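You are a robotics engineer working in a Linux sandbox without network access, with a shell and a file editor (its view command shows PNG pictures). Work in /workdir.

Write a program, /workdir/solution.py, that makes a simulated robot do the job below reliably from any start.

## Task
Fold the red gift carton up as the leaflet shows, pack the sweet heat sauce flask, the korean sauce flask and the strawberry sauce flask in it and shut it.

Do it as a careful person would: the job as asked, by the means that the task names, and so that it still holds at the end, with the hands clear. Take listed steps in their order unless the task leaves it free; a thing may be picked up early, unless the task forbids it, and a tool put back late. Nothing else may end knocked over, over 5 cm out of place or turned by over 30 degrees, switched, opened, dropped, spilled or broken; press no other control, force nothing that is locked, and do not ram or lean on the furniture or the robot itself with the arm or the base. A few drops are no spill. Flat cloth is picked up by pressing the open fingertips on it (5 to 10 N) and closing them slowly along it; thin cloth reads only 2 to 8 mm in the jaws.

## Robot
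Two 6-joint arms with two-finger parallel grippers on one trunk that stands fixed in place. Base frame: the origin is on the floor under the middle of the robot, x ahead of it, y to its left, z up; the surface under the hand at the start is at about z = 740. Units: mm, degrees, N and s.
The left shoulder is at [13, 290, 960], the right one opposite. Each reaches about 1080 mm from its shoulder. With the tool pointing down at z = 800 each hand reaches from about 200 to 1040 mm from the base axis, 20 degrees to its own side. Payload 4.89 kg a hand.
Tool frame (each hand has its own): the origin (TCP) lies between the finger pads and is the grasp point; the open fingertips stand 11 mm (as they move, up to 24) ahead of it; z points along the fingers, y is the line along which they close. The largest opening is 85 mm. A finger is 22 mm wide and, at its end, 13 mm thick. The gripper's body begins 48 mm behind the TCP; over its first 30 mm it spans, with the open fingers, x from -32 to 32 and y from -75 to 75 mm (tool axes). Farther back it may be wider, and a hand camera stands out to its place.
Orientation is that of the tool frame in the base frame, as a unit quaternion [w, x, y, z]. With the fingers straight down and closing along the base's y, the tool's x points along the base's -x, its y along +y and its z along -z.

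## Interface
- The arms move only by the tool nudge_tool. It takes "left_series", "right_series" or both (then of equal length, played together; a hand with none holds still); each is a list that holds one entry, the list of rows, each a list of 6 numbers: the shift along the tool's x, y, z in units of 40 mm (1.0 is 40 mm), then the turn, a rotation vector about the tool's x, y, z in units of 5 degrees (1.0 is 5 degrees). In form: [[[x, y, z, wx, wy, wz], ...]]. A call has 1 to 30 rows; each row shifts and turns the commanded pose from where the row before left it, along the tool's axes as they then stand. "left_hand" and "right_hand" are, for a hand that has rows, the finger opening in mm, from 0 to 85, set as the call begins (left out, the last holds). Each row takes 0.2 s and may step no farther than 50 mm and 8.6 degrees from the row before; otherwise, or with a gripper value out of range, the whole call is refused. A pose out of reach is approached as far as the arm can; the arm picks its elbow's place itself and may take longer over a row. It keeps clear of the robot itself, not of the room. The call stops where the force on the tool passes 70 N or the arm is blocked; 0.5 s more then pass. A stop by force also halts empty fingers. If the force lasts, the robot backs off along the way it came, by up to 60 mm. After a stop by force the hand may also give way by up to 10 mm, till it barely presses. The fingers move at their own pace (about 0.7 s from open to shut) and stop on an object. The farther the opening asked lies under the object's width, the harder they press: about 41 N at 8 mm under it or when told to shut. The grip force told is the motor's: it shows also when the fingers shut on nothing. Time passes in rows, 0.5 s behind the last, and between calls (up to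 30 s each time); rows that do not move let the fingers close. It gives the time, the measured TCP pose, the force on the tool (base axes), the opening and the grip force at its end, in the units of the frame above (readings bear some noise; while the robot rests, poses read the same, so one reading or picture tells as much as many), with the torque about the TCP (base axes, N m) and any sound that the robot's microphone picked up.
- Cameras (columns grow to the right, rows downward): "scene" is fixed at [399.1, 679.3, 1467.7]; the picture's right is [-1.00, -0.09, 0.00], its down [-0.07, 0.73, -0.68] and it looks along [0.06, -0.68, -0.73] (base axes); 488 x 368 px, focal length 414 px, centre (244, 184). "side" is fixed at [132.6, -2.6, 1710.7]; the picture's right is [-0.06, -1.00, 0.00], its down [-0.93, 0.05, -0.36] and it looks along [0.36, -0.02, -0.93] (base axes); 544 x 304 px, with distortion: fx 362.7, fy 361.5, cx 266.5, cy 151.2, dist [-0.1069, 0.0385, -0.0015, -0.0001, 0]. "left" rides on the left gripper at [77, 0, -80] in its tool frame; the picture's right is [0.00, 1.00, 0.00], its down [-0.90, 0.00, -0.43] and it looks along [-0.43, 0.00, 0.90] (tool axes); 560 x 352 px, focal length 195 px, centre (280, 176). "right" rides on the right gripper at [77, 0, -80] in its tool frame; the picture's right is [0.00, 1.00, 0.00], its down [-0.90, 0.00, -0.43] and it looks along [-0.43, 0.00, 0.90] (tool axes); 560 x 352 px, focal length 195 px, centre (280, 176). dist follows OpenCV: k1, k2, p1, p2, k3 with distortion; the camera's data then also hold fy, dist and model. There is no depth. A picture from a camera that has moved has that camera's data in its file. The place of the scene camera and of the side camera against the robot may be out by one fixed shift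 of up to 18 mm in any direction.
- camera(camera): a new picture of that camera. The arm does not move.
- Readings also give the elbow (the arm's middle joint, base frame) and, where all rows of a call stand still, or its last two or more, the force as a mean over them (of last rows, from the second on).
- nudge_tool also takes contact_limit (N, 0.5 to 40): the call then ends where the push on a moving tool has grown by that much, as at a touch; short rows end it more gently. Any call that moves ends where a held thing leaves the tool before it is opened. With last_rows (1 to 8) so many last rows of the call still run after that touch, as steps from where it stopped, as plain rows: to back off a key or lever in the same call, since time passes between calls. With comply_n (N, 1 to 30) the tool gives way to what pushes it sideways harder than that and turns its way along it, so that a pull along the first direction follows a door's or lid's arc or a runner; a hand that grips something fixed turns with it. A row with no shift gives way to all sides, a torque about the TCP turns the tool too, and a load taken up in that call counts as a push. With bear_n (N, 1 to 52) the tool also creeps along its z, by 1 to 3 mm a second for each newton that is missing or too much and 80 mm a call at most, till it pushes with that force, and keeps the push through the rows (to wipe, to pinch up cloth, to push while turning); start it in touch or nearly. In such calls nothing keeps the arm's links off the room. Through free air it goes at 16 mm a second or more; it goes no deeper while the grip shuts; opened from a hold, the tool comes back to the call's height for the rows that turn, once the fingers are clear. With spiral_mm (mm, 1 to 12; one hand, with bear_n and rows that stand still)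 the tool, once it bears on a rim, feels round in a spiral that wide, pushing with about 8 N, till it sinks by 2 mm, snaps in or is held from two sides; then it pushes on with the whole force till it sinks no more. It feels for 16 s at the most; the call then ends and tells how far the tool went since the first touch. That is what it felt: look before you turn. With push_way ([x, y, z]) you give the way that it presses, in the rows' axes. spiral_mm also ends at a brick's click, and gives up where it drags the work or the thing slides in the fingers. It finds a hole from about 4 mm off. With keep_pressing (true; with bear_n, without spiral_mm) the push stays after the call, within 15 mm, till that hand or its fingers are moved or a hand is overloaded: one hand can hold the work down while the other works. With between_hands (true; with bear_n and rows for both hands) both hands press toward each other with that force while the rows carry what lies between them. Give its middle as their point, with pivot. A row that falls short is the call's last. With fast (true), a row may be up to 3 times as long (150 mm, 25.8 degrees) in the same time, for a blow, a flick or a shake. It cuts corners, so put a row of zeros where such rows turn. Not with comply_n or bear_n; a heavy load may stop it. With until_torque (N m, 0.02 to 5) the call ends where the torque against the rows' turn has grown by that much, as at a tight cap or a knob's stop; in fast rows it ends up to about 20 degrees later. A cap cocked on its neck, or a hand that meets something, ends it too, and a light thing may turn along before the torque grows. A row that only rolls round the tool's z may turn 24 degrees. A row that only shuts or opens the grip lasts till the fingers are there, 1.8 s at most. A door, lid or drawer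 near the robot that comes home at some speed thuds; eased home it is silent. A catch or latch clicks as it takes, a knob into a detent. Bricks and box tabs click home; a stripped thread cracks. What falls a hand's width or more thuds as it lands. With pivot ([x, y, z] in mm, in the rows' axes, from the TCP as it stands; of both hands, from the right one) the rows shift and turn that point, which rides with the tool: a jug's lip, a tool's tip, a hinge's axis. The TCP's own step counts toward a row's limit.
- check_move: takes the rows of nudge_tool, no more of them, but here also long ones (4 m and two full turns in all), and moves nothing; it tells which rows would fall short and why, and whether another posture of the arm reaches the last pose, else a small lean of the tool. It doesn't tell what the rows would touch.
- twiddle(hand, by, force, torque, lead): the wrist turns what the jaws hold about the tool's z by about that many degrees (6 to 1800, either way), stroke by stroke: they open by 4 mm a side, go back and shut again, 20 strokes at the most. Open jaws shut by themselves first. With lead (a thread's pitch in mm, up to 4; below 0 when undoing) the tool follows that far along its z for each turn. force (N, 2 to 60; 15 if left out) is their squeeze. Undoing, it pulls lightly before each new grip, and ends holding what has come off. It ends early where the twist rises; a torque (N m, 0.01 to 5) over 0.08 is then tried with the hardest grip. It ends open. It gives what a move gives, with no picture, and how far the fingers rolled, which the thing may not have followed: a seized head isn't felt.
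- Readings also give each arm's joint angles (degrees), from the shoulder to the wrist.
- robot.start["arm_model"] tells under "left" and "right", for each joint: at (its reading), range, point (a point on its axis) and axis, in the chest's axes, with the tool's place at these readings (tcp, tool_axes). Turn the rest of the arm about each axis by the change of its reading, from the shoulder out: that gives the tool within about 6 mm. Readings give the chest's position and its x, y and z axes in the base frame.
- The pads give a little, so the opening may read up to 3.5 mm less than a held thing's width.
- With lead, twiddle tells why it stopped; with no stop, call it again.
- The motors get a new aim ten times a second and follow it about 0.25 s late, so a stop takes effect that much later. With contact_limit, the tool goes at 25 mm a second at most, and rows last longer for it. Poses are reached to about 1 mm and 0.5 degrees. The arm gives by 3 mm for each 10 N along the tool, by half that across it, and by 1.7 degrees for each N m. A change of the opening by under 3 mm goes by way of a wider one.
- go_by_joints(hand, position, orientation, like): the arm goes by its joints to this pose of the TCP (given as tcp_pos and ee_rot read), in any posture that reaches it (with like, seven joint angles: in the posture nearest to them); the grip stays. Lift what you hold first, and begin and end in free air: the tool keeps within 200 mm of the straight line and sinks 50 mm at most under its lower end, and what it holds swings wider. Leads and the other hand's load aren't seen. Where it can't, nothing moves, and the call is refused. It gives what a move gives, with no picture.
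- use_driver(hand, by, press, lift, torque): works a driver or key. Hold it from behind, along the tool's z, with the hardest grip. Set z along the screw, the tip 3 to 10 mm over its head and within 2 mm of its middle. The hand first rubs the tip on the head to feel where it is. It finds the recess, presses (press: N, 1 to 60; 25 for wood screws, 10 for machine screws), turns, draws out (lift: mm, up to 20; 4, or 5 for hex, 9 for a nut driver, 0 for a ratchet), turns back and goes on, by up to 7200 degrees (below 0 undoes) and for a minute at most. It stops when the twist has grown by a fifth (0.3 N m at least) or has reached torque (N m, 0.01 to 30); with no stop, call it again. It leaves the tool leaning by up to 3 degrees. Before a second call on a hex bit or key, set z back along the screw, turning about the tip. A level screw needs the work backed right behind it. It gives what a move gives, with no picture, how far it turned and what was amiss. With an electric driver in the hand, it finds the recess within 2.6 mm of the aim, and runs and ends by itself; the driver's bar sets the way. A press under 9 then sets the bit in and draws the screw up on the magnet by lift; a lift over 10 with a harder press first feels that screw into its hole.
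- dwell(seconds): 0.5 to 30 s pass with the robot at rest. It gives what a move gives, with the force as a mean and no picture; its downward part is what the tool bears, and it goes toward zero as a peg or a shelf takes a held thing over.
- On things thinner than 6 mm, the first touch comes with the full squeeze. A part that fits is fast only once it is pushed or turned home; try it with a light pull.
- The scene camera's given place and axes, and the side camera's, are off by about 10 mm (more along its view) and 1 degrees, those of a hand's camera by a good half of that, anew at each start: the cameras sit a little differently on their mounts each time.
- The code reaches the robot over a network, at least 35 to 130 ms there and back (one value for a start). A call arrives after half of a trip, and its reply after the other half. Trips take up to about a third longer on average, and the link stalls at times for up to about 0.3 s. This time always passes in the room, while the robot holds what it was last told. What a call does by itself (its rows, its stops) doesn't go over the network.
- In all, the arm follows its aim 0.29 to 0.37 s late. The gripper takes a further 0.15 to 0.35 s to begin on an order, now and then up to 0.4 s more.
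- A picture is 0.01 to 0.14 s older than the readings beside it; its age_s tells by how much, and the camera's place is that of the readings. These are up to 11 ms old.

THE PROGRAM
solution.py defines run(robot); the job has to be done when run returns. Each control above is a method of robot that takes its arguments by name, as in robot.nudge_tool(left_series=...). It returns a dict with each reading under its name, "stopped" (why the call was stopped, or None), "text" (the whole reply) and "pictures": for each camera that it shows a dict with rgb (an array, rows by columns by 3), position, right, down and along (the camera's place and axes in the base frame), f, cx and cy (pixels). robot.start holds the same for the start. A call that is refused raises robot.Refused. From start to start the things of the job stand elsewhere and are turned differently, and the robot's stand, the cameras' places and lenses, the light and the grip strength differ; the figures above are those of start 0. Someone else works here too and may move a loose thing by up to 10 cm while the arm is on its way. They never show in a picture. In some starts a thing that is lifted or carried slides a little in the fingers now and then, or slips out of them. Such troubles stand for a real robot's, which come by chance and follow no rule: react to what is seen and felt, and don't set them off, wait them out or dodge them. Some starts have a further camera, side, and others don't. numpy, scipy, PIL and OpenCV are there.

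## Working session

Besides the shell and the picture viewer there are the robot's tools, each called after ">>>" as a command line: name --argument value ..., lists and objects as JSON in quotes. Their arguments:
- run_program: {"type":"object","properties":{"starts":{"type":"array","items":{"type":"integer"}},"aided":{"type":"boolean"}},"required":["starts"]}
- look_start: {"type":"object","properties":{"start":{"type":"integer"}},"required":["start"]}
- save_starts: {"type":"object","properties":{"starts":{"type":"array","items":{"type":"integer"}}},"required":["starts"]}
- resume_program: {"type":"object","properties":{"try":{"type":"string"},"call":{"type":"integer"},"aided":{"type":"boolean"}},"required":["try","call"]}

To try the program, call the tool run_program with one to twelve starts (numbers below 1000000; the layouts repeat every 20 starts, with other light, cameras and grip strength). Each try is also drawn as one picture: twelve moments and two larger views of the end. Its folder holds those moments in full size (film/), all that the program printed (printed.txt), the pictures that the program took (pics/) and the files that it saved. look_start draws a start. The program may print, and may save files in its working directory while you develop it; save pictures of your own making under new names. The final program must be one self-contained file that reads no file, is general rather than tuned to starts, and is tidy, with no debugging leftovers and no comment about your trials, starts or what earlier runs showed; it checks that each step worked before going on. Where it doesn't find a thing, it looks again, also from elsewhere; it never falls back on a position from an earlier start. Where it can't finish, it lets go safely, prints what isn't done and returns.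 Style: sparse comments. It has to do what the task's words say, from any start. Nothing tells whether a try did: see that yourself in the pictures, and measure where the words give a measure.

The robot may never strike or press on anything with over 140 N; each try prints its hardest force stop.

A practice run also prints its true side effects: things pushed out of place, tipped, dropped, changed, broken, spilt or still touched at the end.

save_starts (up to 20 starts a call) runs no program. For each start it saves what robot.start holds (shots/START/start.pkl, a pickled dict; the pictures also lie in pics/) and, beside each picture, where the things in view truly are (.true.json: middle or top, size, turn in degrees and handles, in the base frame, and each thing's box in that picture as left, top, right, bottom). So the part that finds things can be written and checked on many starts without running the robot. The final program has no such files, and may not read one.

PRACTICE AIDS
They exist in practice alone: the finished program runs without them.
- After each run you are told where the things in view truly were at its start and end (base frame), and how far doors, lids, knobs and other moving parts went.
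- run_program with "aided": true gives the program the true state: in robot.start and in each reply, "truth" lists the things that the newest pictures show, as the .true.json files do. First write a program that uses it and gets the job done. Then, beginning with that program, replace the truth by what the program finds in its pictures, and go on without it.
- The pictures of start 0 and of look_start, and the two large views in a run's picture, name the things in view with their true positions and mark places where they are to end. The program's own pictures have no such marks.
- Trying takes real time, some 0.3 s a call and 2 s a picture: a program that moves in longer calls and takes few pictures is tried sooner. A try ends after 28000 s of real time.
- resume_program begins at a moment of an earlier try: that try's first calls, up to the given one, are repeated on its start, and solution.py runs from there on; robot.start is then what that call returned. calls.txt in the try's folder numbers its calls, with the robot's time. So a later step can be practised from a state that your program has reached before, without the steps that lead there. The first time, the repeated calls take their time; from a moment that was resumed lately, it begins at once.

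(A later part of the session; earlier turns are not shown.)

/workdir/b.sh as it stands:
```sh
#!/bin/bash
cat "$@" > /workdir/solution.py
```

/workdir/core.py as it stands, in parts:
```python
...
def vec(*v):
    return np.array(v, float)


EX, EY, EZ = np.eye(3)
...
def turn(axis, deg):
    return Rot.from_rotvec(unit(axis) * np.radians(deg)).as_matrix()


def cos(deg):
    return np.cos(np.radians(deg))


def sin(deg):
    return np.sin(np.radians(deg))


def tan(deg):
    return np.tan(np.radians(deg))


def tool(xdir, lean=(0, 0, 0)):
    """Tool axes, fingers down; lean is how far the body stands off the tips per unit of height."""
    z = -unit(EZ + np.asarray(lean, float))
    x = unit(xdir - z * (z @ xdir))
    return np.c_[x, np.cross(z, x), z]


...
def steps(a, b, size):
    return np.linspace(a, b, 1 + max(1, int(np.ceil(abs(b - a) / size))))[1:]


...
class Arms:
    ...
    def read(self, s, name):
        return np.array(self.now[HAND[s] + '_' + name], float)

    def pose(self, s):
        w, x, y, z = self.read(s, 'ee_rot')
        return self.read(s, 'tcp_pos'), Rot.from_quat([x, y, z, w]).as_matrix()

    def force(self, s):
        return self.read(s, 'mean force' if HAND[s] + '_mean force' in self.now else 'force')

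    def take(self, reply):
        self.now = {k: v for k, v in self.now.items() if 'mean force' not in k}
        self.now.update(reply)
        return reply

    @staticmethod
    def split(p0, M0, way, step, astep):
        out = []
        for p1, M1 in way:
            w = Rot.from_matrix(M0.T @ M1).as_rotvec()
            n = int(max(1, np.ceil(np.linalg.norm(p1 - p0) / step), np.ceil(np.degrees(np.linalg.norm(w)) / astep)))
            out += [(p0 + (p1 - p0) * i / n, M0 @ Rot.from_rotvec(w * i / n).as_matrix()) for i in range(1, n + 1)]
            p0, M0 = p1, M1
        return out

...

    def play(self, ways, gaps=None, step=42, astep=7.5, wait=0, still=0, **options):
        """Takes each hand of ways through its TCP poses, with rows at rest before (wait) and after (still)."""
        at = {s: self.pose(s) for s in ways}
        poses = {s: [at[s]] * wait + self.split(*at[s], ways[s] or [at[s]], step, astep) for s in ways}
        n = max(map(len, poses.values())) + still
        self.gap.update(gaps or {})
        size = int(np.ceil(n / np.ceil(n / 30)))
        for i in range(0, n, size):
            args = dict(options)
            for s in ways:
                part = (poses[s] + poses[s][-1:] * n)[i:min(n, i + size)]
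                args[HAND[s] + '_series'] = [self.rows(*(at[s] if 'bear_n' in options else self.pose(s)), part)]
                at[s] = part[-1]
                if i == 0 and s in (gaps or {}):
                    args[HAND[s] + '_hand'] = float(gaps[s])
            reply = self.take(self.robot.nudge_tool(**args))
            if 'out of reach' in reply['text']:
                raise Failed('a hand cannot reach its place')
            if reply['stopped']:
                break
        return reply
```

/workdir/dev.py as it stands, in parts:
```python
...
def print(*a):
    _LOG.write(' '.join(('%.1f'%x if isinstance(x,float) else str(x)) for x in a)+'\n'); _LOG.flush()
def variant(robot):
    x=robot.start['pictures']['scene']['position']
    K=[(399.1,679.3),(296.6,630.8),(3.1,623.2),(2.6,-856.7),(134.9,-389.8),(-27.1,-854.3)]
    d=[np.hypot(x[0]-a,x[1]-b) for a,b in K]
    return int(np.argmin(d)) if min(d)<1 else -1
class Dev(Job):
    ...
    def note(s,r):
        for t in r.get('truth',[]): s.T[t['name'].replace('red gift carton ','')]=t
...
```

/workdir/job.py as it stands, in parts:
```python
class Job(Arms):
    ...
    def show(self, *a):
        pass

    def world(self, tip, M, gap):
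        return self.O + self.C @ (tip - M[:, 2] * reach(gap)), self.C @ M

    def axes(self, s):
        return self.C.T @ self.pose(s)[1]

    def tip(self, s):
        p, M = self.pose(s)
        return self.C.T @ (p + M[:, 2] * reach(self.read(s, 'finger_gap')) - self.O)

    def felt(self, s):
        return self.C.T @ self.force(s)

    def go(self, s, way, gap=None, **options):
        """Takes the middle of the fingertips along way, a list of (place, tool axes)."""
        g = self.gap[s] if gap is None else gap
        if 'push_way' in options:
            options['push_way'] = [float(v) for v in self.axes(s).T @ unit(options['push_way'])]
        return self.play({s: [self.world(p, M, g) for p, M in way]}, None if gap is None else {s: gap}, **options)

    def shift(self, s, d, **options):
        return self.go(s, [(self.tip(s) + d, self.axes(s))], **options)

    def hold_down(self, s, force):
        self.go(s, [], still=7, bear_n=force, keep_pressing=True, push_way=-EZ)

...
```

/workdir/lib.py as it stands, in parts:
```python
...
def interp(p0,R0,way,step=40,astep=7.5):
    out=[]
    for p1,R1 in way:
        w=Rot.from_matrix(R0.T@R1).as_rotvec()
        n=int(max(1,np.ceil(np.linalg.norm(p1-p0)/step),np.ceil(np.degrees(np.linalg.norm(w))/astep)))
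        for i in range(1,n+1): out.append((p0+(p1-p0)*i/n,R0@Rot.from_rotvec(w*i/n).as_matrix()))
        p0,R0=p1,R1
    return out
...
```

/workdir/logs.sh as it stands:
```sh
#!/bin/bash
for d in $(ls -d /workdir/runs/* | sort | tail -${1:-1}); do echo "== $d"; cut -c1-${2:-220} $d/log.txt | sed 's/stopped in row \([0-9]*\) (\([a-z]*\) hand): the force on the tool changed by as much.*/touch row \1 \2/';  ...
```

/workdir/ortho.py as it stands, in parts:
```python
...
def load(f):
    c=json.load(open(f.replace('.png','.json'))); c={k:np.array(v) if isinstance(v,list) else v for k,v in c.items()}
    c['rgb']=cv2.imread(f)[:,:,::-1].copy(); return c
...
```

>>> run_program --starts '[0,13]' --aided true

```text
start 0: the program ran to its end; ended at 186 s after 112 calls; force stops 0; side effects: gift box right side is still touched; picture: runs/015_start0/film.png
truly, at the start (base frame, mm): red gift carton middle [472.0, 132.0, 741.0], turned -77.0 degrees; sweet heat sauce flask middle [569.0, -274.0, 752.0], turned 79.0 degrees; red gift carton inside top [476.0, 133.0, 743.0], turned -77.0 degrees; korean sauce flask middle [490.0, -254.0, 752.0], turned 72.0 degrees; strawberry sauce flask middle [410.0, -234.0, 752.0], turned 78.0 degrees; gift carton leaflet middle [803.0, -158.0, 873.0], turned -85.0 degrees; red gift carton right back ear middle [578.0, 52.0, 741.0], turned to 0.0 degrees (shut 90.0, open 0.0); red gift carton back wall middle [557.0, 152.0, 741.0], turned to -0.0 degrees (shut 90.0, open 0.0); red gift carton right outer wall middle [499.0, 16.0, 741.0], turned to 0.0 degrees (shut 90.0, open 0.0); red gift carton right lid wing middle [661.0, 76.0, 741.0], turned to 0.0 degrees (shut 90.0, open 0.0); red gift carton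 lid middle [640.0, 171.0, 741.0], turned to -0.0 degrees (shut 90.0, open 0.0); cream flask tray middle [489.0, -257.0, 747.0], turned 76.0 degrees; red gift carton right wall top middle [507.0, -21.0, 741.0], turned to -0.0 degrees (shut 90.0, open 0.0); red gift carton left back ear middle [532.0, 252.0, 741.0], turned to 0.0 degrees (shut 90.0, open 0.0); red gift carton right inner wall middle [516.0, -58.0, 741.0], turned to -0.0 degrees (shut 90.0, open 0.0); red gift carton right front ear middle [412.0, 13.0, 741.0], turned to -0.0 degrees (shut 90.0, open 0.0)
truly, at the end (base frame, mm): red gift carton middle [471.0, 131.0, 742.0], turned -76.0 degrees; sweet heat sauce flask middle [569.0, -274.0, 752.0], turned 79.0 degrees; red gift carton inside top [475.0, 132.0, 743.0], turned -76.0 degrees; korean sauce flask middle [490.0, -254.0, 752.0], turned 72.0 degrees; strawberry sauce flask middle [410.0, -234.0, 752.0], turned 78.0 degrees; red gift carton right wall top middle [509.0, -22.0, 741.0], turned to 2.4 degrees (shut 90.0, open 0.0); red gift carton right outer wall middle [499.0, 16.0, 741.0], turned to -0.2 degrees (shut 90.0, open 0.0); red gift carton right inner wall middle [518.0, -59.0, 743.0], turned to -0.0 degrees (shut 90.0, open 0.0); red gift carton tuck flap middle [718.0, 192.0, 743.0], turned to 0.8 degrees (shut 90.0, open 0.0); red gift carton right front ear middle [413.0, 11.0, 742.0], turned to 0.0 degrees (shut 90.0, open 0.0); red gift carton right back ear middle [579.0, 52.0, 742.0], turned to -0.0 degrees (shut 90.0, open 0.0); red gift carton lid middle [639.0, 173.0, 742.0], turned to 0.5 degrees (shut 90.0, open 0.0); red gift carton right lid wing middle [661.0, 77.0, 742.0], turned to 0.7 degrees (shut 90.0, open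 0.0); red gift carton front wall middle [387.0, 111.0, 742.0], turned to 0.0 degrees (shut 90.0, open 0.0); red gift carton back wall middle [556.0, 152.0, 742.0], turned to -0.1 degrees (shut 90.0, open 0.0); red gift carton left lid wing middle [614.0, 268.0, 742.0], turned to 0.5 degrees (shut 90.0, open 0.0)
truly, parts that move: red gift carton right back ear turns from 90 (shut) to 0 (open) degrees: 0 at the start, 0 to 0 on the way, -0 at the end; red gift carton back wall turns from 90 (shut) to 0 (open) degrees: -0 at the start, -0.1 to 7.1 on the way, -0.1 at the end; red gift carton right outer wall turns from 90 (shut) to 0 (open) degrees: 0 at the start, -0.2 to 0 on the way, -0.2 at the end; red gift carton right lid wing turns from 90 (shut) to 0 (open) degrees: 0 at the start, 0 to 0.7 on the way, 0.7 at the end; red gift carton lid turns from 90 (shut) to 0 (open) degrees: -0 at the start, -0.4 to 6.7 on the way, 0.5 at the end; red gift carton right wall top turns from 90 (shut) to 0 (open) degrees: -0 at the start, -0 to 2.4 on the way, 2.4 at the end; red gift carton left back ear turns from 90 (shut) to 0 (open) degrees: 0 at the start, 0 to 0 on the way, 0 at the end; red gift carton right inner wall turns from 90 (shut) to 0 (open) degrees: -0 at the start, -0 to -0 on the way, -0 at the end

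start 13: the program ran to its end; ended at 69 s after 55 calls; force stops 0; side effects: none; picture: runs/015_start13/film.png
truly, at the start (base frame, mm): red gift carton middle [514.0, 301.0, 741.0], turned 8.0 degrees; sweet heat sauce flask middle [552.0, -7.0, 752.0], turned 78.0 degrees; red gift carton inside top [514.0, 305.0, 743.0], turned 8.0 degrees; korean sauce flask middle [473.0, 14.0, 752.0], turned 71.0 degrees; strawberry sauce flask middle [393.0, 36.0, 752.0], turned 77.0 degrees; red gift carton right lid wing middle [588.0, 484.0, 741.0], turned to 0.0 degrees (shut 90.0, open 0.0); red gift carton lid middle [491.0, 472.0, 741.0], turned to -0.0 degrees (shut 90.0, open 0.0); red gift carton tuck flap middle [480.0, 553.0, 741.0], turned to -0.0 degrees (shut 90.0, open 0.0); red gift carton right back ear middle [604.0, 399.0, 741.0], turned to 0.0 degrees (shut 90.0, open 0.0); red gift carton back wall middle [502.0, 387.0, 741.0], turned to -0.0 degrees (shut 90.0, open 0.0); red gift carton left lid wing middle [394.0, 458.0, 741.0], turned to 0.0 degrees (shut 90.0, open 0.0); gift carton leaflet middle [752.0, -62.0, 873.0], turned -95.0 degrees; red gift carton left back ear middle [401.0, 372.0, 741.0], turned to 0.0 degrees (shut 90.0, open 0.0); red gift carton right outer wall middle [632.0, 317.0, 741.0], turned to 0.0 degrees (shut 90.0, open 0.0); red gift carton right wall top middle [671.0, 322.0, 741.0], turned to -0.0 degrees (shut 90.0, open 0.0); cream flask tray middle [472.0, 12.0, 747.0], turned 75.0 degrees
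truly, at the end (base frame, mm): red gift carton middle [455.0, 322.0, 742.0], turned -80.0 degrees; sweet heat sauce flask middle [546.0, -13.0, 752.0], turned 81.0 degrees; red gift carton inside top [459.0, 322.0, 743.0], turned -80.0 degrees; korean sauce flask middle [466.0, 5.0, 752.0], turned 73.0 degrees; strawberry sauce flask middle [386.0, 22.0, 752.0], turned 79.0 degrees; red gift carton right front ear middle [388.0, 206.0, 742.0], turned to 0.0 degrees (shut 90.0, open 0.0); red gift carton right outer wall middle [475.0, 204.0, 742.0], turned to 0.0 degrees (shut 90.0, open 0.0); red gift carton right wall top middle [481.0, 166.0, 742.0], turned to 0.0 degrees (shut 90.0, open 0.0); red gift carton front wall middle [369.0, 307.0, 742.0], turned to 0.0 degrees (shut 90.0, open 0.0); red gift carton right inner wall middle [488.0, 129.0, 742.0], turned to -0.0 degrees (shut 90.0, open 0.0); red gift carton right back ear middle [556.0, 235.0, 742.0], turned to 0.1 degrees (shut 90.0, open 0.0); red gift carton back wall middle [541.0, 336.0, 742.0], turned to -0.1 degrees (shut 90.0, open 0.0); red gift carton left outer wall middle [435.0, 439.0, 742.0], turned to -0.0 degrees (shut 90.0, open 0.0); red gift carton left back ear middle [522.0, 437.0, 742.0], turned to -0.1 degrees (shut 90.0, open 0.0); red gift carton left front ear middle [353.0, 409.0, 742.0], turned to 0.0 degrees (shut 90.0, open 0.0); red gift carton right lid wing middle [641.0, 254.0, 742.0], turned to 0.1 degrees (shut 90.0, open 0.0)
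truly, parts that move: red gift carton right lid wing turns from 90 (shut) to 0 (open) degrees: 0 at the start, 0 to 0.1 on the way, 0.1 at the end; red gift carton lid turns from 90 (shut) to 0 (open) degrees: -0 at the start, -0 to 0.2 on the way, 0.2 at the end; red gift carton tuck flap turns from 90 (shut) to 0 (open) degrees: -0 at the start, -0 to -0 on the way, -0 at the end; red gift carton right back ear turns from 90 (shut) to 0 (open) degrees: 0 at the start, 0 to 0.1 on the way, 0.1 at the end; red gift carton back wall turns from 90 (shut) to 0 (open) degrees: -0 at the start, -0.4 to -0 on the way, -0.1 at the end; red gift carton left lid wing turns from 90 (shut) to 0 (open) degrees: 0 at the start, 0 to 0 on the way, 0 at the end; red gift carton left back ear turns from 90 (shut) to 0 (open) degrees: 0 at the start, -0.9 to 0 on the way, -0.1 at the end; red gift carton right outer wall turns from 90 (shut) to 0 (open) degrees: 0 at the start, -0.1 to 0.1 on the way, 0 at the end
```

```bash
cd /workdir; ./logs.sh 2 190 | sed 's/\[47.*742.0\]//'
```

```text
== /workdir/runs/015_start0
ANG start 0.0 [472.0, 132.0, 741.0] -77.0 0 
hold r tip [140.   -0.2   6.9] F [-2.5 -4.2 32.7] gap 74.3 8.1
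two6 [ 34.7 296.6  21.3] [-1.5  4.8 -0.1] dwell [ 34.7 296.6  21.3] [-1.4  4.6  0.2] -> [ 34.9 293.2  45.1] [-0.9  3.4  0.6]
ANG  22.7  -77.0 0 bw=6 l=6 rwt=2 tf=2
keep6 [ 34.9 297.4  21.1] [-1.4  4.8 -0.2] dwell [ 34.9 297.4  21.3] [-1.2  6.   0.2] -> [ 34.7 293.7  44.4] [-0.8  3.9  0.3]
ANG  36.9  -77.0 0 bw=6 l=6 rwt=2 tf=2
keep3 [ 36.1 297.6  21.2] [-1.1  4.8  0.5] dwell [ 36.1 297.5  21.3] [-1.   5.6  0.1] -> [ 36.3 293.7  44.5] [-0.1 -0.1  0.1]
ANG  53.4  -77.0 0 rwt=2
one4 [ 32.8 292.6  44.7] [ 0.1 -0.1 -0.3]
ANG  67.0  -77.0 0 rwt=2
one4flat [ 36.  293.5  44.6] [-0.2  1.5 -0.2]
ANG  82.5  -77.0 0 bw=6 l=5 rwt=2 tf=1
fast6 [ 34.6 296.5  21.7] [-0.9  5.5  0.4] dwell [ 34.6 296.5  21.5] [-1.3  5.7  0.2] -> [ 35.  292.4  48. ] [-0.5  1.4 -0.2]
ANG  96.5  -77.0 0 bw=6 l=6 rwt=2 tf=2
two6 [ 35.3 297.6  21.1] [-1.4  4.6  0.2] dwell [ 35.3 297.6  21.1] [-1.7  4.2 -0. ] -> [ 35.3 294.   44.8] [-1.1  3.3  0.1]
ANG  110.9  -77.0 0 bw=6 l=6 rwt=2 tf=2
keep6 [ 33.9 297.6  21.8] [-1.5  5.5 -0.1] dwell [ 33.8 297.5  21.8] [-0.9  6.5  0.4] -> [ 33.8 293.7  45.1] [-1.1  3.5  0. ]
ANG  125.6  -76.0 0 bw=6 l=6 rwt=2 tf=2
keep3 [ 34.1 296.8  20.9] [-1.3  5.3  0.3] dwell [ 34.1 296.7  20.7] [-1.1  5.5  0.4] -> [ 34.1 292.8  44.8] [-0.1 -0.2  0.2]
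ANG  141.8  -76.0 0 rwt=2
one4 [ 36.3 291.4  45.3] [ 0.  -0.2  0. ]
ANG  155.4  -76.0 0 rwt=2
one4flat [ 35.8 293.1  44.9] [0.4 0.3 0. ]
ANG  169.1  -76.0 0 rwt=2
fast6 [ 35.7 296.8  20.9] [-1.1  5.   0.3] dwell [ 35.7 296.8  21. ] [-1.2  4.8  0. ] -> [ 36.2 292.2  47.9] [-0.4  2.   0.1]
ANG  184.6  -76.0 0 bw=7 l=6 rwt=2 tf=2
== /workdir/runs/015_start13
ANG start 0.0 [514.0, 301.0, 741.0] 8.0 0 
[-141.7   69.1    1.3] [ 0.  -0.1  0.3] [142.3 -69.2   2.5] [1.8 0.9 2.7]
[-143.6   68.6    0.4] [-0.5 -0.4  1.1] [145.3 -66.9   2.4] [2.7 2.8 8. ]
[-142.5   69.9    2.7] [ 1.5 -0.7  2.5] [142.4 -68.4   2.5] [ 2.3  4.2 11.6]
[-143.2   65.4    2.3] [-0.4 -6.2 13.9] [144.3 -66.6   2.3] [ 3.1  5.4 14. ]
[-143.7   66.3    2.2] [ 1.6 -9.9 17.5] [144.  -66.5   2.3] [ 1.   7.6 16.5]
[-142.8   67.3    1.9] [ -0.6 -14.5  28.4] [144.3 -69.3   2.3] [ 0.2  8.9 22. ]
[-145.6   70.2    2.3] [ -2.5 -14.7  32.7] [141.9 -66.1   2.1] [ 5.3  9.9 28.1]
[-142.5   66.7    1.7] [ -3.5 -15.7  37.6] [145.6 -68.3   1.9] [ 6.9 11.3 31.7]
[-145.1   69.6    1.9] [ -6.6 -15.8  39.8] [142.1 -66.9   2. ] [ 4.3 13.9 33.7]
[-142.5   67.2    1.9] [ -4.6 -19.3  43.9] [145.7 -68.8   2. ] [ 2.6 17.  35.7]
ANG end 32.4 [455.0, 322.0, 742.0] -80.0 0 
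1 0 [-0.   0.1  0.1] [ 0.6  0.5 -1.2] [0.3 0.1 1.2] [-0.5  0.5 -0.2]
1 1 [ 0.2 -0.4 -0.1] [-0.6  0.7  0.4] [0.2 0.3 0. ] [ 0.2 -0.5 -0.2]
1 3 [ 1.  -0.   0.3] [ 0.  -0.4  0.1] [ 0.2 -0.5 -0.1] [-1.  -1.  -0.1]
1 10 [ 1.6 -0.   1.2] [-0.1  1.5 -0.8] [-0.9 -0.7  0. ] [ 0.6 -0.3 -1.1]
5 10 [-1.   0.2  0.8] [ 0.1 -0.4  0.1] [ 0.1  0.2 -0.2] [0.7 0.1 0.4]
1 30 [-0.4  0.7 -2.1] [ 0.8 -0.4 -1.1] [ 0.1 -0.7  2. ] [-0.6  0.8 -1.1]
6 30 [-1.4 -0.1  0.5] [-0.4 -0.3  2.2] [ 1.1 -1.1 -1.2] [ 0.1  0.9 -0.1]
   TXT left hand out of reach, approached as far as the arm can: row 2 (row 2: the arm would meet the other arm; short by 17.0 mm and 0.0 degrees)
FAILED a hand cannot reach its place
```

```bash
cd /workdir
python3 - <<'E'
s=open('core.py').read()
s=s.replace('''    @staticmethod
    def split''','''    def aim(self, s):
        """The pose that the arm is told to hold: the measured one, less what it gives under load."""
        p, M = self.pose(s)
        return p - M @ (M.T @ self.force(s) * vec(.15, .15, .3)), M

    @staticmethod
    def split''')
s=s.replace("at = {s: self.pose(s) for s in ways}","loaded = loaded or 'bear_n' in options\n        at = {s: self.pose(s) if loaded else self.aim(s) for s in ways}")
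s=s.replace("wait=0, still=0, **options):","wait=0, still=0, loaded=False, **options):")
s=s.replace("(at[s] if 'bear_n' in options else self.pose(s))","(at[s] if loaded else self.aim(s))")
open('core.py','w').write(s)
E
cat > e10.py <<'E'

def run(robot):
    v=variant(robot); b=Dev(robot)
    Mr=tool(EX,EX*tan(30)); p=vec(141,0,0)
    out,length,x=EY,235.5,35
    hinge=vec(x,0,1.5)+out*51.5
    b.play({R:[b.world(p+EZ*150,Mr,70),b.world(p+EZ*16,Mr,70)],L:[b.world(hinge+out*length+EZ*120,tool(-EY),0)]},{R:70,L:0})
    b.go(R,[(p+EZ*11,Mr)]); b.hold_down(R,45); b.show('hold',R)
    def look(tag):
        b.note(robot.camera(camera='left')); T=b.T
        a=[T[k]['now'] for k in('back wall','lid','tuck flap')]
        print(tag,b.tip(L),b.felt(L),a,'edge z %.1f'%(71*sin(a[0])+99.7*sin(a[0]+a[1])+65*sin(sum(a))))
    for n,top in enumerate((0,8,15,0,8,15,25)):
        M=tool(-EY,-out*tan(2)); push=6
        start=hinge*vec(1,1,0)+out*(length+11+5)
        b.go(L,[(start+EZ*20,M)])
        b.go(L,[(start+EZ*4,M)])
        b.go(L,[(start-EZ*6,M)],contact_limit=3,step=1.5)
        def bear():
          for _ in range(4):
            b.go(L,[],still=4,bear_n=push,push_way=-out)
            if b.felt(L)@out>2: break
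          return b.tip(L),b.axes(L)
        p0,M=bear(); print('--',top)
        E=lambda h:p0+EZ*h-out*h*h/2/length
        k=dict(push_way=-out,bear_n=push)
        if top:
            H=[h for h in(0.8,1.6,2.4,3.2,4,5,6.5,8,10,12.5,15,18,21,25) if h<=top]
            b.go(L,[(E(h),M) for h in H+list(steps(top,5,4))],wait=3,**k)
            b.go(L,[(E(5)+out*3,M),(E(1)+out*3,M)],step=1.5)
            b.go(L,[(E(-4)+out*3,M)],contact_limit=3,step=1.5)
            look('ratchet')
            p0,M=bear()
        def ramp(h,g,up=3,inn=0):
            Mg=turn(np.cross(EZ,out),g)@M
            return E(h)-out*11+EZ*3-out*inn+Mg@vec(-11,0,up),Mg
        way=[ramp(h,0) for h in(0.8,1.6,2.4,3.2)]+[ramp(3.2+g*.4,g) for g in steps(0,32,3)]
        b.go(L,way,wait=3,still=1,**k); look('ramp')
        off=b.tip(L)-way[-1][0]
        b.go(L,[(q+off,m) for q,m in(ramp(16,32,inn=8),)],step=3); look('in')
        if n<6:
            b.go(L,[(q+off,m) for q,m in(ramp(30,32,inn=8),)],step=5); look('up')
            b.shift(L,out*30)
    way=[]
    for t in steps(8,45,3):
        c=hinge+out*length*cos(t)+EZ*length*sin(t); g=np.interp(t,(25,45),(32,20)); Mg=tool(-EY,out*tan(g))
        way.append((c+Mg@vec(-11,0,12),Mg))
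    for i in range(0,len(way),3):
        b.go(L,way[i:i+3]); look('arc')
E
./b.sh core.py job.py dev.py e10.py
```

```text
(no output)
```

>>> run_program --starts '[0]' --aided true

```text
start 0: the program ran to its end; ended at 243 s after 147 calls; force stops 0; side effects: none; picture: runs/016_start0/film.png
truly, at the start (base frame, mm): red gift carton middle [472.0, 132.0, 741.0], turned -77.0 degrees; sweet heat sauce flask middle [569.0, -274.0, 752.0], turned 79.0 degrees; red gift carton inside top [476.0, 133.0, 743.0], turned -77.0 degrees; korean sauce flask middle [490.0, -254.0, 752.0], turned 72.0 degrees; strawberry sauce flask middle [410.0, -234.0, 752.0], turned 78.0 degrees; gift carton leaflet middle [803.0, -158.0, 873.0], turned -85.0 degrees; red gift carton right back ear middle [578.0, 52.0, 741.0], turned to 0.0 degrees (shut 90.0, open 0.0); red gift carton back wall middle [557.0, 152.0, 741.0], turned to -0.0 degrees (shut 90.0, open 0.0); red gift carton right outer wall middle [499.0, 16.0, 741.0], turned to 0.0 degrees (shut 90.0, open 0.0); red gift carton right lid wing middle [661.0, 76.0, 741.0], turned to 0.0 degrees (shut 90.0, open 0.0); red gift carton lid middle [640.0, 171.0, 741.0], turned to -0.0 degrees (shut 90.0, open 0.0); cream flask tray middle [489.0, -257.0, 747.0], turned 76.0 degrees; red gift carton right wall top middle [507.0, -21.0, 741.0], turned to -0.0 degrees (shut 90.0, open 0.0); red gift carton left back ear middle [532.0, 252.0, 741.0], turned to 0.0 degrees (shut 90.0, open 0.0); red gift carton right inner wall middle [516.0, -58.0, 741.0], turned to -0.0 degrees (shut 90.0, open 0.0); red gift carton right front ear middle [412.0, 13.0, 741.0], turned to -0.0 degrees (shut 90.0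, open 0.0)
truly, at the end (base frame, mm): red gift carton middle [388.0, 119.0, 742.0], turned -78.0 degrees; sweet heat sauce flask middle [569.0, -274.0, 752.0], turned 79.0 degrees; red gift carton inside top [392.0, 120.0, 743.0], turned -78.0 degrees; korean sauce flask middle [490.0, -254.0, 752.0], turned 72.0 degrees; strawberry sauce flask middle [410.0, -234.0, 752.0], turned 78.0 degrees; red gift carton right back ear middle [493.0, 36.0, 742.0], turned to 0.0 degrees (shut 90.0, open 0.0); red gift carton right wall top middle [420.0, -36.0, 742.0], turned to 0.9 degrees (shut 90.0, open 0.0); red gift carton right outer wall middle [412.0, 2.0, 742.0], turned to 0.0 degrees (shut 90.0, open 0.0); red gift carton right inner wall middle [428.0, -73.0, 742.0], turned to -0.0 degrees (shut 90.0, open 0.0); red gift carton right lid wing middle [576.0, 58.0, 742.0], turned to 0.0 degrees (shut 90.0, open 0.0); red gift carton back wall middle [474.0, 137.0, 742.0], turned to -0.0 degrees (shut 90.0, open 0.0); red gift carton lid middle [557.0, 154.0, 742.0], turned to -0.0 degrees (shut 90.0, open 0.0); red gift carton right front ear middle [325.0, 1.0, 742.0], turned to 0.0 degrees (shut 90.0, open 0.0); red gift carton tuck flap middle [637.0, 171.0, 746.0], turned to 8.7 degrees (shut 90.0, open 0.0); red gift carton front wall middle [303.0, 101.0, 742.0], turned to 0.0 degrees (shut 90.0, open 0.0); cream flask tray middle [489.0, -257.0, 747.0], turned 76.0 degrees
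truly, parts that move: red gift carton right back ear turns from 90 (shut) to 0 (open) degrees: 0 at the start, 0 to 0 on the way, 0 at the end; red gift carton back wall turns from 90 (shut) to 0 (open) degrees: -0 at the start, -0.1 to 1.2 on the way, -0 at the end; red gift carton right outer wall turns from 90 (shut) to 0 (open) degrees: 0 at the start, -0.2 to 0 on the way, 0 at the end; red gift carton right lid wing turns from 90 (shut) to 0 (open) degrees: 0 at the start, 0 to 0 on the way, 0 at the end; red gift carton lid turns from 90 (shut) to 0 (open) degrees: -0 at the start, -0 to 4.2 on the way, -0 at the end; red gift carton right wall top turns from 90 (shut) to 0 (open) degrees: -0 at the start, -0 to 2.1 on the way, 0.9 at the end; red gift carton left back ear turns from 90 (shut) to 0 (open) degrees: 0 at the start, 0 to 0 on the way, 0 at the end; red gift carton right inner wall turns from 90 (shut) to 0 (open) degrees: -0 at the start, -0 to -0 on the way, -0 at the end
```

```bash
cd /workdir; ./logs.sh 1 190
```

```text
== /workdir/runs/016_start0
ANG start 0.0 [472.0, 132.0, 741.0] -77.0 0 
hold r tip [139.6  -0.6   7. ] F [-2.5 -4.1 32.9] gap 73.9 8.0
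-- 0
ramp [ 34.2 294.8  13.1] [-2.  12.6  0.6] [1.2, 4.2, 1.3] edge z 18.5
in [ 32.5 292.5  15.5] [-4.4 20.1  2.9] [-0.1, 3.3, 10.5] edge z 20.8
up [ 33.9 285.6  28. ] [-4.6 11.3  3.3] [-0.1, 0.0, 30.6] edge z 32.7
   STOP stopped in row 1 (left hand): the arm was blocked (hand on something outside); the commanded pose is now the measured one
   STOP stopped in row 3 (right hand): the held thing left the tool; the commanded pose is now the measured one
-- 8
ratchet [ 34.6 282.7  -0. ] [-0.2  0.4  0.5] [-0.0, 0.5, 10.3] edge z 13.0
ramp [ 34.2 217.2  15.5] [-0.2 -0.4  0.1] [-0.0, -0.0, 10.0] edge z 11.3
in [ 34.9 209.3  16.6] [ 0.1 -0.2  0. ] [-0.0, -0.0, 9.8] edge z 11.1
up [ 33.6 208.4  28.7] [ 0.2 -0.  -0.7] [-0.0, -0.0, 9.8] edge z 11.1
-- 15
ratchet [ 37.1 273.5   0.1] [-0.6  0.2  0. ] [-0.0, -0.0, 9.8] edge z 11.1
ramp [ 37.  207.1  15.8] [ 0.3 -0.5  0.1] [-0.0, 0.0, 9.6] edge z 10.8
in [ 37.5 198.7  15.7] [ 0.1 -0.2  0.5] [-0.0, -0.0, 9.3] edge z 10.5
up [ 36.1 198.5  30.4] [ 0.5 -1.4  0. ] [-0.0, -0.0, 9.3] edge z 10.5
-- 0
ramp [ 35.7 236.9  16. ] [ 0.5 -0.1 -0.9] [-0.0, -0.0, 9.3] edge z 10.5
in [ 35.8 229.4  15.2] [0.2 1.2 0. ] [-0.0, -0.0, 9.3] edge z 10.5
up [ 35.2 228.4  31. ] [0.1 0.1 0.1] [-0.0, -0.0, 9.3] edge z 10.5
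-- 8
ratchet [ 35.5 271.5   0.2] [-0.1  0.2  1.3] [-0.0, -0.0, 9.3] edge z 10.5
ramp [ 35.1 203.8  16.2] [-0.1 -0.3  0.8] [-0.0, -0.0, 9.2] edge z 10.4
in [ 36.  195.8  15.3] [0.4 0.  0.3] [-0.0, -0.0, 8.7] edge z 9.8
up [ 34.7 194.5  30.3] [ 0.4  0.1 -0.5] [-0.0, -0.0, 8.7] edge z 9.8
-- 15
ratchet [ 36.1 271.7  -0.1] [ 0.7 -0.1  0.4] [-0.0, -0.0, 8.7] edge z 9.8
ramp [ 35.7 203.6  16.2] [ 0.  -0.3  0. ] [-0.0, -0.0, 8.7] edge z 9.8
in [ 35.4 195.3  16.1] [ 0.2 -0.  -0.6] [-0.0, -0.0, 8.7] edge z 9.8
up [ 35.7 193.9  29.6] [ 0.5 -0.   0.3] [-0.0, -0.0, 8.7] edge z 9.8
-- 25
ratchet [ 36.2 272.3   0.1] [-0.  -0.6  0.2] [-0.0, -0.0, 8.7] edge z 9.8
ramp [ 35.2 204.7  16. ] [ 0.  -0.4 -0.1] [-0.0, -0.0, 8.7] edge z 9.8
in [ 35.4 196.3  15.7] [-0.  -1.   0.2] [-0.0, -0.0, 8.7] edge z 9.8
arc [ 36.1 279.3  52.5] [ 0.1 -0.1  0.3] [-0.0, -0.0, 8.7] edge z 9.8
arc [ 34.2 267.1  84.5] [-0.3 -0.2 -0.3] [-0.0, -0.0, 8.7] edge z 9.8
arc [ 34.  251.9 115.4] [ 0.4 -0.4 -0.1] [-0.0, -0.0, 8.7] edge z 9.8
arc [ 35.  234.  143.6] [ 0.6 -0.6  0.4] [-0.0, -0.0, 8.7] edge z 9.8
arc [ 35.9 223.2 153.8] [-0.7 -0.4 -0.3] [-0.0, -0.0, 8.7] edge z 9.8
```

```bash
cd /workdir
cat > e11.py <<'E'

def run(robot):
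    v=variant(robot); b=Dev(robot)
    Mr=tool(EX,EX*tan(30)); p=vec(141,0,0)
    out,r=EY,194
    hinge=vec(-66.5,51.5,0)
    b.play({R:[b.world(p+EZ*150,Mr,70),b.world(p+EZ*16,Mr,70)],L:[b.world(hinge+out*r+EZ*120,tool(-EX),0)]},{R:70,L:0})
    b.go(R,[(p+EZ*11,Mr)]); b.hold_down(R,45); b.show('hold',R)
    def look(tag):
        b.note(robot.camera(camera='left')); T=b.T
        a=[T[k]['now'] for k in('back wall','lid','tuck flap')]
        print(tag,b.tip(L),b.felt(L),a,T['red gift carton']['yaw'],T['red gift carton']['centre'])
    way=EX
    for n,adv in enumerate((0,0,2,4,2,4)):
        M=tool(-EX,way*tan(2)); push=5
        start=hinge+out*r-way*(11+7)
        b.go(L,[(start+EZ*20,M)])
        b.go(L,[(start+EZ*4,M)])
        b.go(L,[(start-EZ*6,M)],contact_limit=3,step=1.5)
        for _ in range(5):
            b.go(L,[],still=4,bear_n=push,push_way=way)
            if -b.felt(L)@way>2: break
        p0,M=b.tip(L),b.axes(L); look('-- %d'%adv)
        k=dict(push_way=way,bear_n=push)
        if n==0:
            b.go(L,[(p0+EZ*.8,M)],still=3,**k); look('up')
            for i in range(3):
                b.shift(L,out*4,step=1,**k); look('slide')
            b.shift(L,-way*10+EZ*10); continue
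        E=lambda t:p0+r*(EZ*sin(t)+out*(cos(t)-1))+way*adv*np.interp(t,(0,10,80),(0,.5,1.5))
        T=[np.degrees(h/r) for h in(0.8,1.6,2.5,3.5,5,7,10,14,19,25,31,37)]
        b.go(L,[(E(t),M) for t in T],wait=3,still=1,**k); look('11')
        if n<5:
            b.shift(L,-way*10); b.look('',('left',))
    off=b.tip(L)-E(T[-1]); t0=T[-1]
    for t1 in(30,55,80,45):
        b.go(L,[(E(t)+off,M) for t in steps(t0,t1,4)],still=1,**k); look(str(t1)); t0=t1; off=b.tip(L)-E(t1)
    b.shift(L,-way*15); look('free')
E
./b.sh core.py job.py dev.py e11.py
```

```text
(no output)
```

>>> run_program --starts '[0]' --aided true

```text
start 0: the program ran to its end; ended at 99 s after 78 calls; force stops 0; side effects: gift box right side is still touched; picture: runs/017_start0/film.png
truly, at the start (base frame, mm): red gift carton middle [472.0, 132.0, 741.0], turned -77.0 degrees; sweet heat sauce flask middle [569.0, -274.0, 752.0], turned 79.0 degrees; red gift carton inside top [476.0, 133.0, 743.0], turned -77.0 degrees; korean sauce flask middle [490.0, -254.0, 752.0], turned 72.0 degrees; strawberry sauce flask middle [410.0, -234.0, 752.0], turned 78.0 degrees; gift carton leaflet middle [803.0, -158.0, 873.0], turned -85.0 degrees; red gift carton right back ear middle [578.0, 52.0, 741.0], turned to 0.0 degrees (shut 90.0, open 0.0); red gift carton back wall middle [557.0, 152.0, 741.0], turned to -0.0 degrees (shut 90.0, open 0.0); red gift carton right outer wall middle [499.0, 16.0, 741.0], turned to 0.0 degrees (shut 90.0, open 0.0); red gift carton right lid wing middle [661.0, 76.0, 741.0], turned to 0.0 degrees (shut 90.0, open 0.0); red gift carton lid middle [640.0, 171.0, 741.0], turned to -0.0 degrees (shut 90.0, open 0.0); cream flask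 tray middle [489.0, -257.0, 747.0], turned 76.0 degrees; red gift carton right wall top middle [507.0, -21.0, 741.0], turned to -0.0 degrees (shut 90.0, open 0.0); red gift carton left back ear middle [532.0, 252.0, 741.0], turned to 0.0 degrees (shut 90.0, open 0.0); red gift carton right inner wall middle [516.0, -58.0, 741.0], turned to -0.0 degrees (shut 90.0, open 0.0); red gift carton right front ear middle [412.0, 13.0, 741.0], turned to -0.0 degrees (shut 90.0, open 0.0)
truly, at the end (base frame, mm): red gift carton middle [476.0, 132.0, 742.0], turned -78.0 degrees; sweet heat sauce flask middle [569.0, -274.0, 752.0], turned 79.0 degrees; red gift carton inside top [480.0, 133.0, 743.0], turned -78.0 degrees; korean sauce flask middle [490.0, -254.0, 752.0], turned 72.0 degrees; strawberry sauce flask middle [410.0, -234.0, 752.0], turned 78.0 degrees; red gift carton right wall top middle [509.0, -23.0, 741.0], turned to 2.3 degrees (shut 90.0, open 0.0); red gift carton right outer wall middle [501.0, 15.0, 741.0], turned to -0.2 degrees (shut 90.0, open 0.0); red gift carton right inner wall middle [516.0, -60.0, 743.0], turned to -0.0 degrees (shut 90.0, open 0.0); red gift carton right back ear middle [581.0, 49.0, 742.0], turned to 1.0 degrees (shut 90.0, open 0.0); red gift carton right front ear middle [414.0, 14.0, 742.0], turned to 0.9 degrees (shut 90.0, open 0.0); red gift carton lid middle [645.0, 167.0, 742.0], turned to 0.1 degrees (shut 90.0, open 0.0); red gift carton left lid wing middle [624.0, 263.0, 742.0], turned to -0.0 degrees (shut 90.0, open 0.0); red gift carton front wall middle [391.0, 114.0, 742.0], turned to 0.1 degrees (shut 90.0, open 0.0); red gift carton back wall middle [561.0, 150.0, 742.0], turned to -0.1 degrees (shut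 90.0, open 0.0); red gift carton tuck flap middle [725.0, 184.0, 742.0], turned to 0.2 degrees (shut 90.0, open 0.0); red gift carton right lid wing middle [664.0, 71.0, 742.0], turned to -0.1 degrees (shut 90.0, open 0.0)
truly, parts that move: red gift carton right back ear turns from 90 (shut) to 0 (open) degrees: 0 at the start, 0 to 5.5 on the way, 1 at the end; red gift carton back wall turns from 90 (shut) to 0 (open) degrees: -0 at the start, -0.1 to 4.9 on the way, -0.1 at the end; red gift carton right outer wall turns from 90 (shut) to 0 (open) degrees: 0 at the start, -0.2 to 6.2 on the way, -0.2 at the end; red gift carton right lid wing turns from 90 (shut) to 0 (open) degrees: 0 at the start, -0.1 to 0 on the way, -0.1 at the end; red gift carton lid turns from 90 (shut) to 0 (open) degrees: -0 at the start, -0 to 3.4 on the way, 0.1 at the end; red gift carton right wall top turns from 90 (shut) to 0 (open) degrees: -0 at the start, -0 to 2.3 on the way, 2.3 at the end; red gift carton left back ear turns from 90 (shut) to 0 (open) degrees: 0 at the start, -0.1 to 0 on the way, 0 at the end; red gift carton right inner wall turns from 90 (shut) to 0 (open) degrees: -0 at the start, -0 to -0 on the way, -0 at the end
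```

```bash
cd /workdir; ./logs.sh 1 190
```

```text
== /workdir/runs/017_start0
ANG start 0.0 [472.0, 132.0, 741.0] -77.0 0 
hold r tip [139.6   0.    6.9] F [-2.4 -4.2 33. ] gap 74.3 8.1
-- 0 [-78.5 243.6   0.1] [-3.5  0.8  1.5] [-0.1, 0.0, 0.0] -77.0 [472.0, 132.0, 742.0]
up [-78.1 243.5   0.4] [-3.9  1.9 -0.1] [0.0, 0.0, 0.0] -77.0 [472.0, 132.0, 742.0]
slide [-76.  246.7   0.8] [-3.7 -1.4  0.2] [0.1, 0.0, 0.0] -78.0 [474.0, 132.0, 742.0]
slide [-74.7 250.8   0.8] [-3.  -2.  -0.4] [-0.0, 0.0, 0.0] -78.0 [474.0, 132.0, 742.0]
slide [-73.5 254.8   1. ] [-2.6 -2.5  0.2] [-0.0, 0.0, 0.0] -78.0 [475.0, 132.0, 742.0]
-- 0 [-74.  246.6   0.3] [-4.1  0.7  1.6] [-0.1, 0.0, 0.0] -78.0 [475.0, 132.0, 742.0]
11 [-70.2 242.2  37.2] [-1.1  0.2  0.4] [-0.1, 0.1, 0.0] -78.0 [475.0, 132.0, 742.0]
ANG  39.1 [475.0, 132.0, 742.0] -78.0 0 rwt=2
-- 2 [-78.6 246.7  -0. ] [-4.3  1.1  1.3] [-0.1, 0.1, 0.0] -78.0 [475.0, 132.0, 742.0]
11 [-75.1 243.2  36.8] [-0.2  0.4 -0.1] [-0.1, 0.0, 0.1] -78.0 [475.0, 132.0, 742.0]
ANG  51.8 [475.0, 132.0, 742.0] -78.0 0 rwt=2
-- 4 [-78.6 245.1  -0. ] [-2.1 -0.3  1.7] [-0.1, 0.0, 0.1] -78.0 [475.0, 132.0, 742.0]
11 [-74.5 241.6  36.5] [-2.3  1.1 -0.5] [3.6, 2.9, 0.1] -78.0 [476.0, 131.0, 751.0]
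ANG  64.1 [476.0, 132.0, 742.0] -78.0 0 rwt=2
-- 2 [-77.3 249.    0.3] [-3.8  1.1  1.1] [-0.1, 0.0, 0.1] -78.0 [476.0, 132.0, 742.0]
11 [-74.5 245.   36.7] [-3.1  1.4  0.1] [4.5, 3.4, 0.1] -78.0 [476.0, 131.0, 749.0]
ANG  76.8 [476.0, 132.0, 742.0] -78.0 0 rwt=2
-- 4 [-77.4 245.6   0.2] [-2.4 -0.4  1.4] [-0.0, -0.0, 0.0] -78.0 [476.0, 132.0, 742.0]
11 [-74.7 242.3  36.5] [-3.   1.4 -0.3] [4.9, 3.4, 0.0] -78.0 [476.0, 131.0, 748.0]
30 [-66.9 218.7  97.2] [ 0.3 -1.5  0.6] [-0.1, 0.1, 0.2] -78.0 [476.0, 132.0, 742.0]
55 [-54.9 162.5 158.8] [-0.4 -0.3  0. ] [-0.1, 0.1, 0.2] -78.0 [476.0, 132.0, 742.0]
80 [-43.4  85.  190.5] [-0.3  0.1 -0.4] [-0.1, 0.1, 0.2] -78.0 [476.0, 132.0, 742.0]
45 [-32.  189.  136.7] [-0.3  0.3 -1. ] [-0.1, 0.1, 0.2] -78.0 [476.0, 132.0, 742.0]
free [-46.  188.  136.5] [ 0.6 -0.5  0. ] [-0.1, 0.1, 0.2] -78.0 [476.0, 132.0, 742.0]
```

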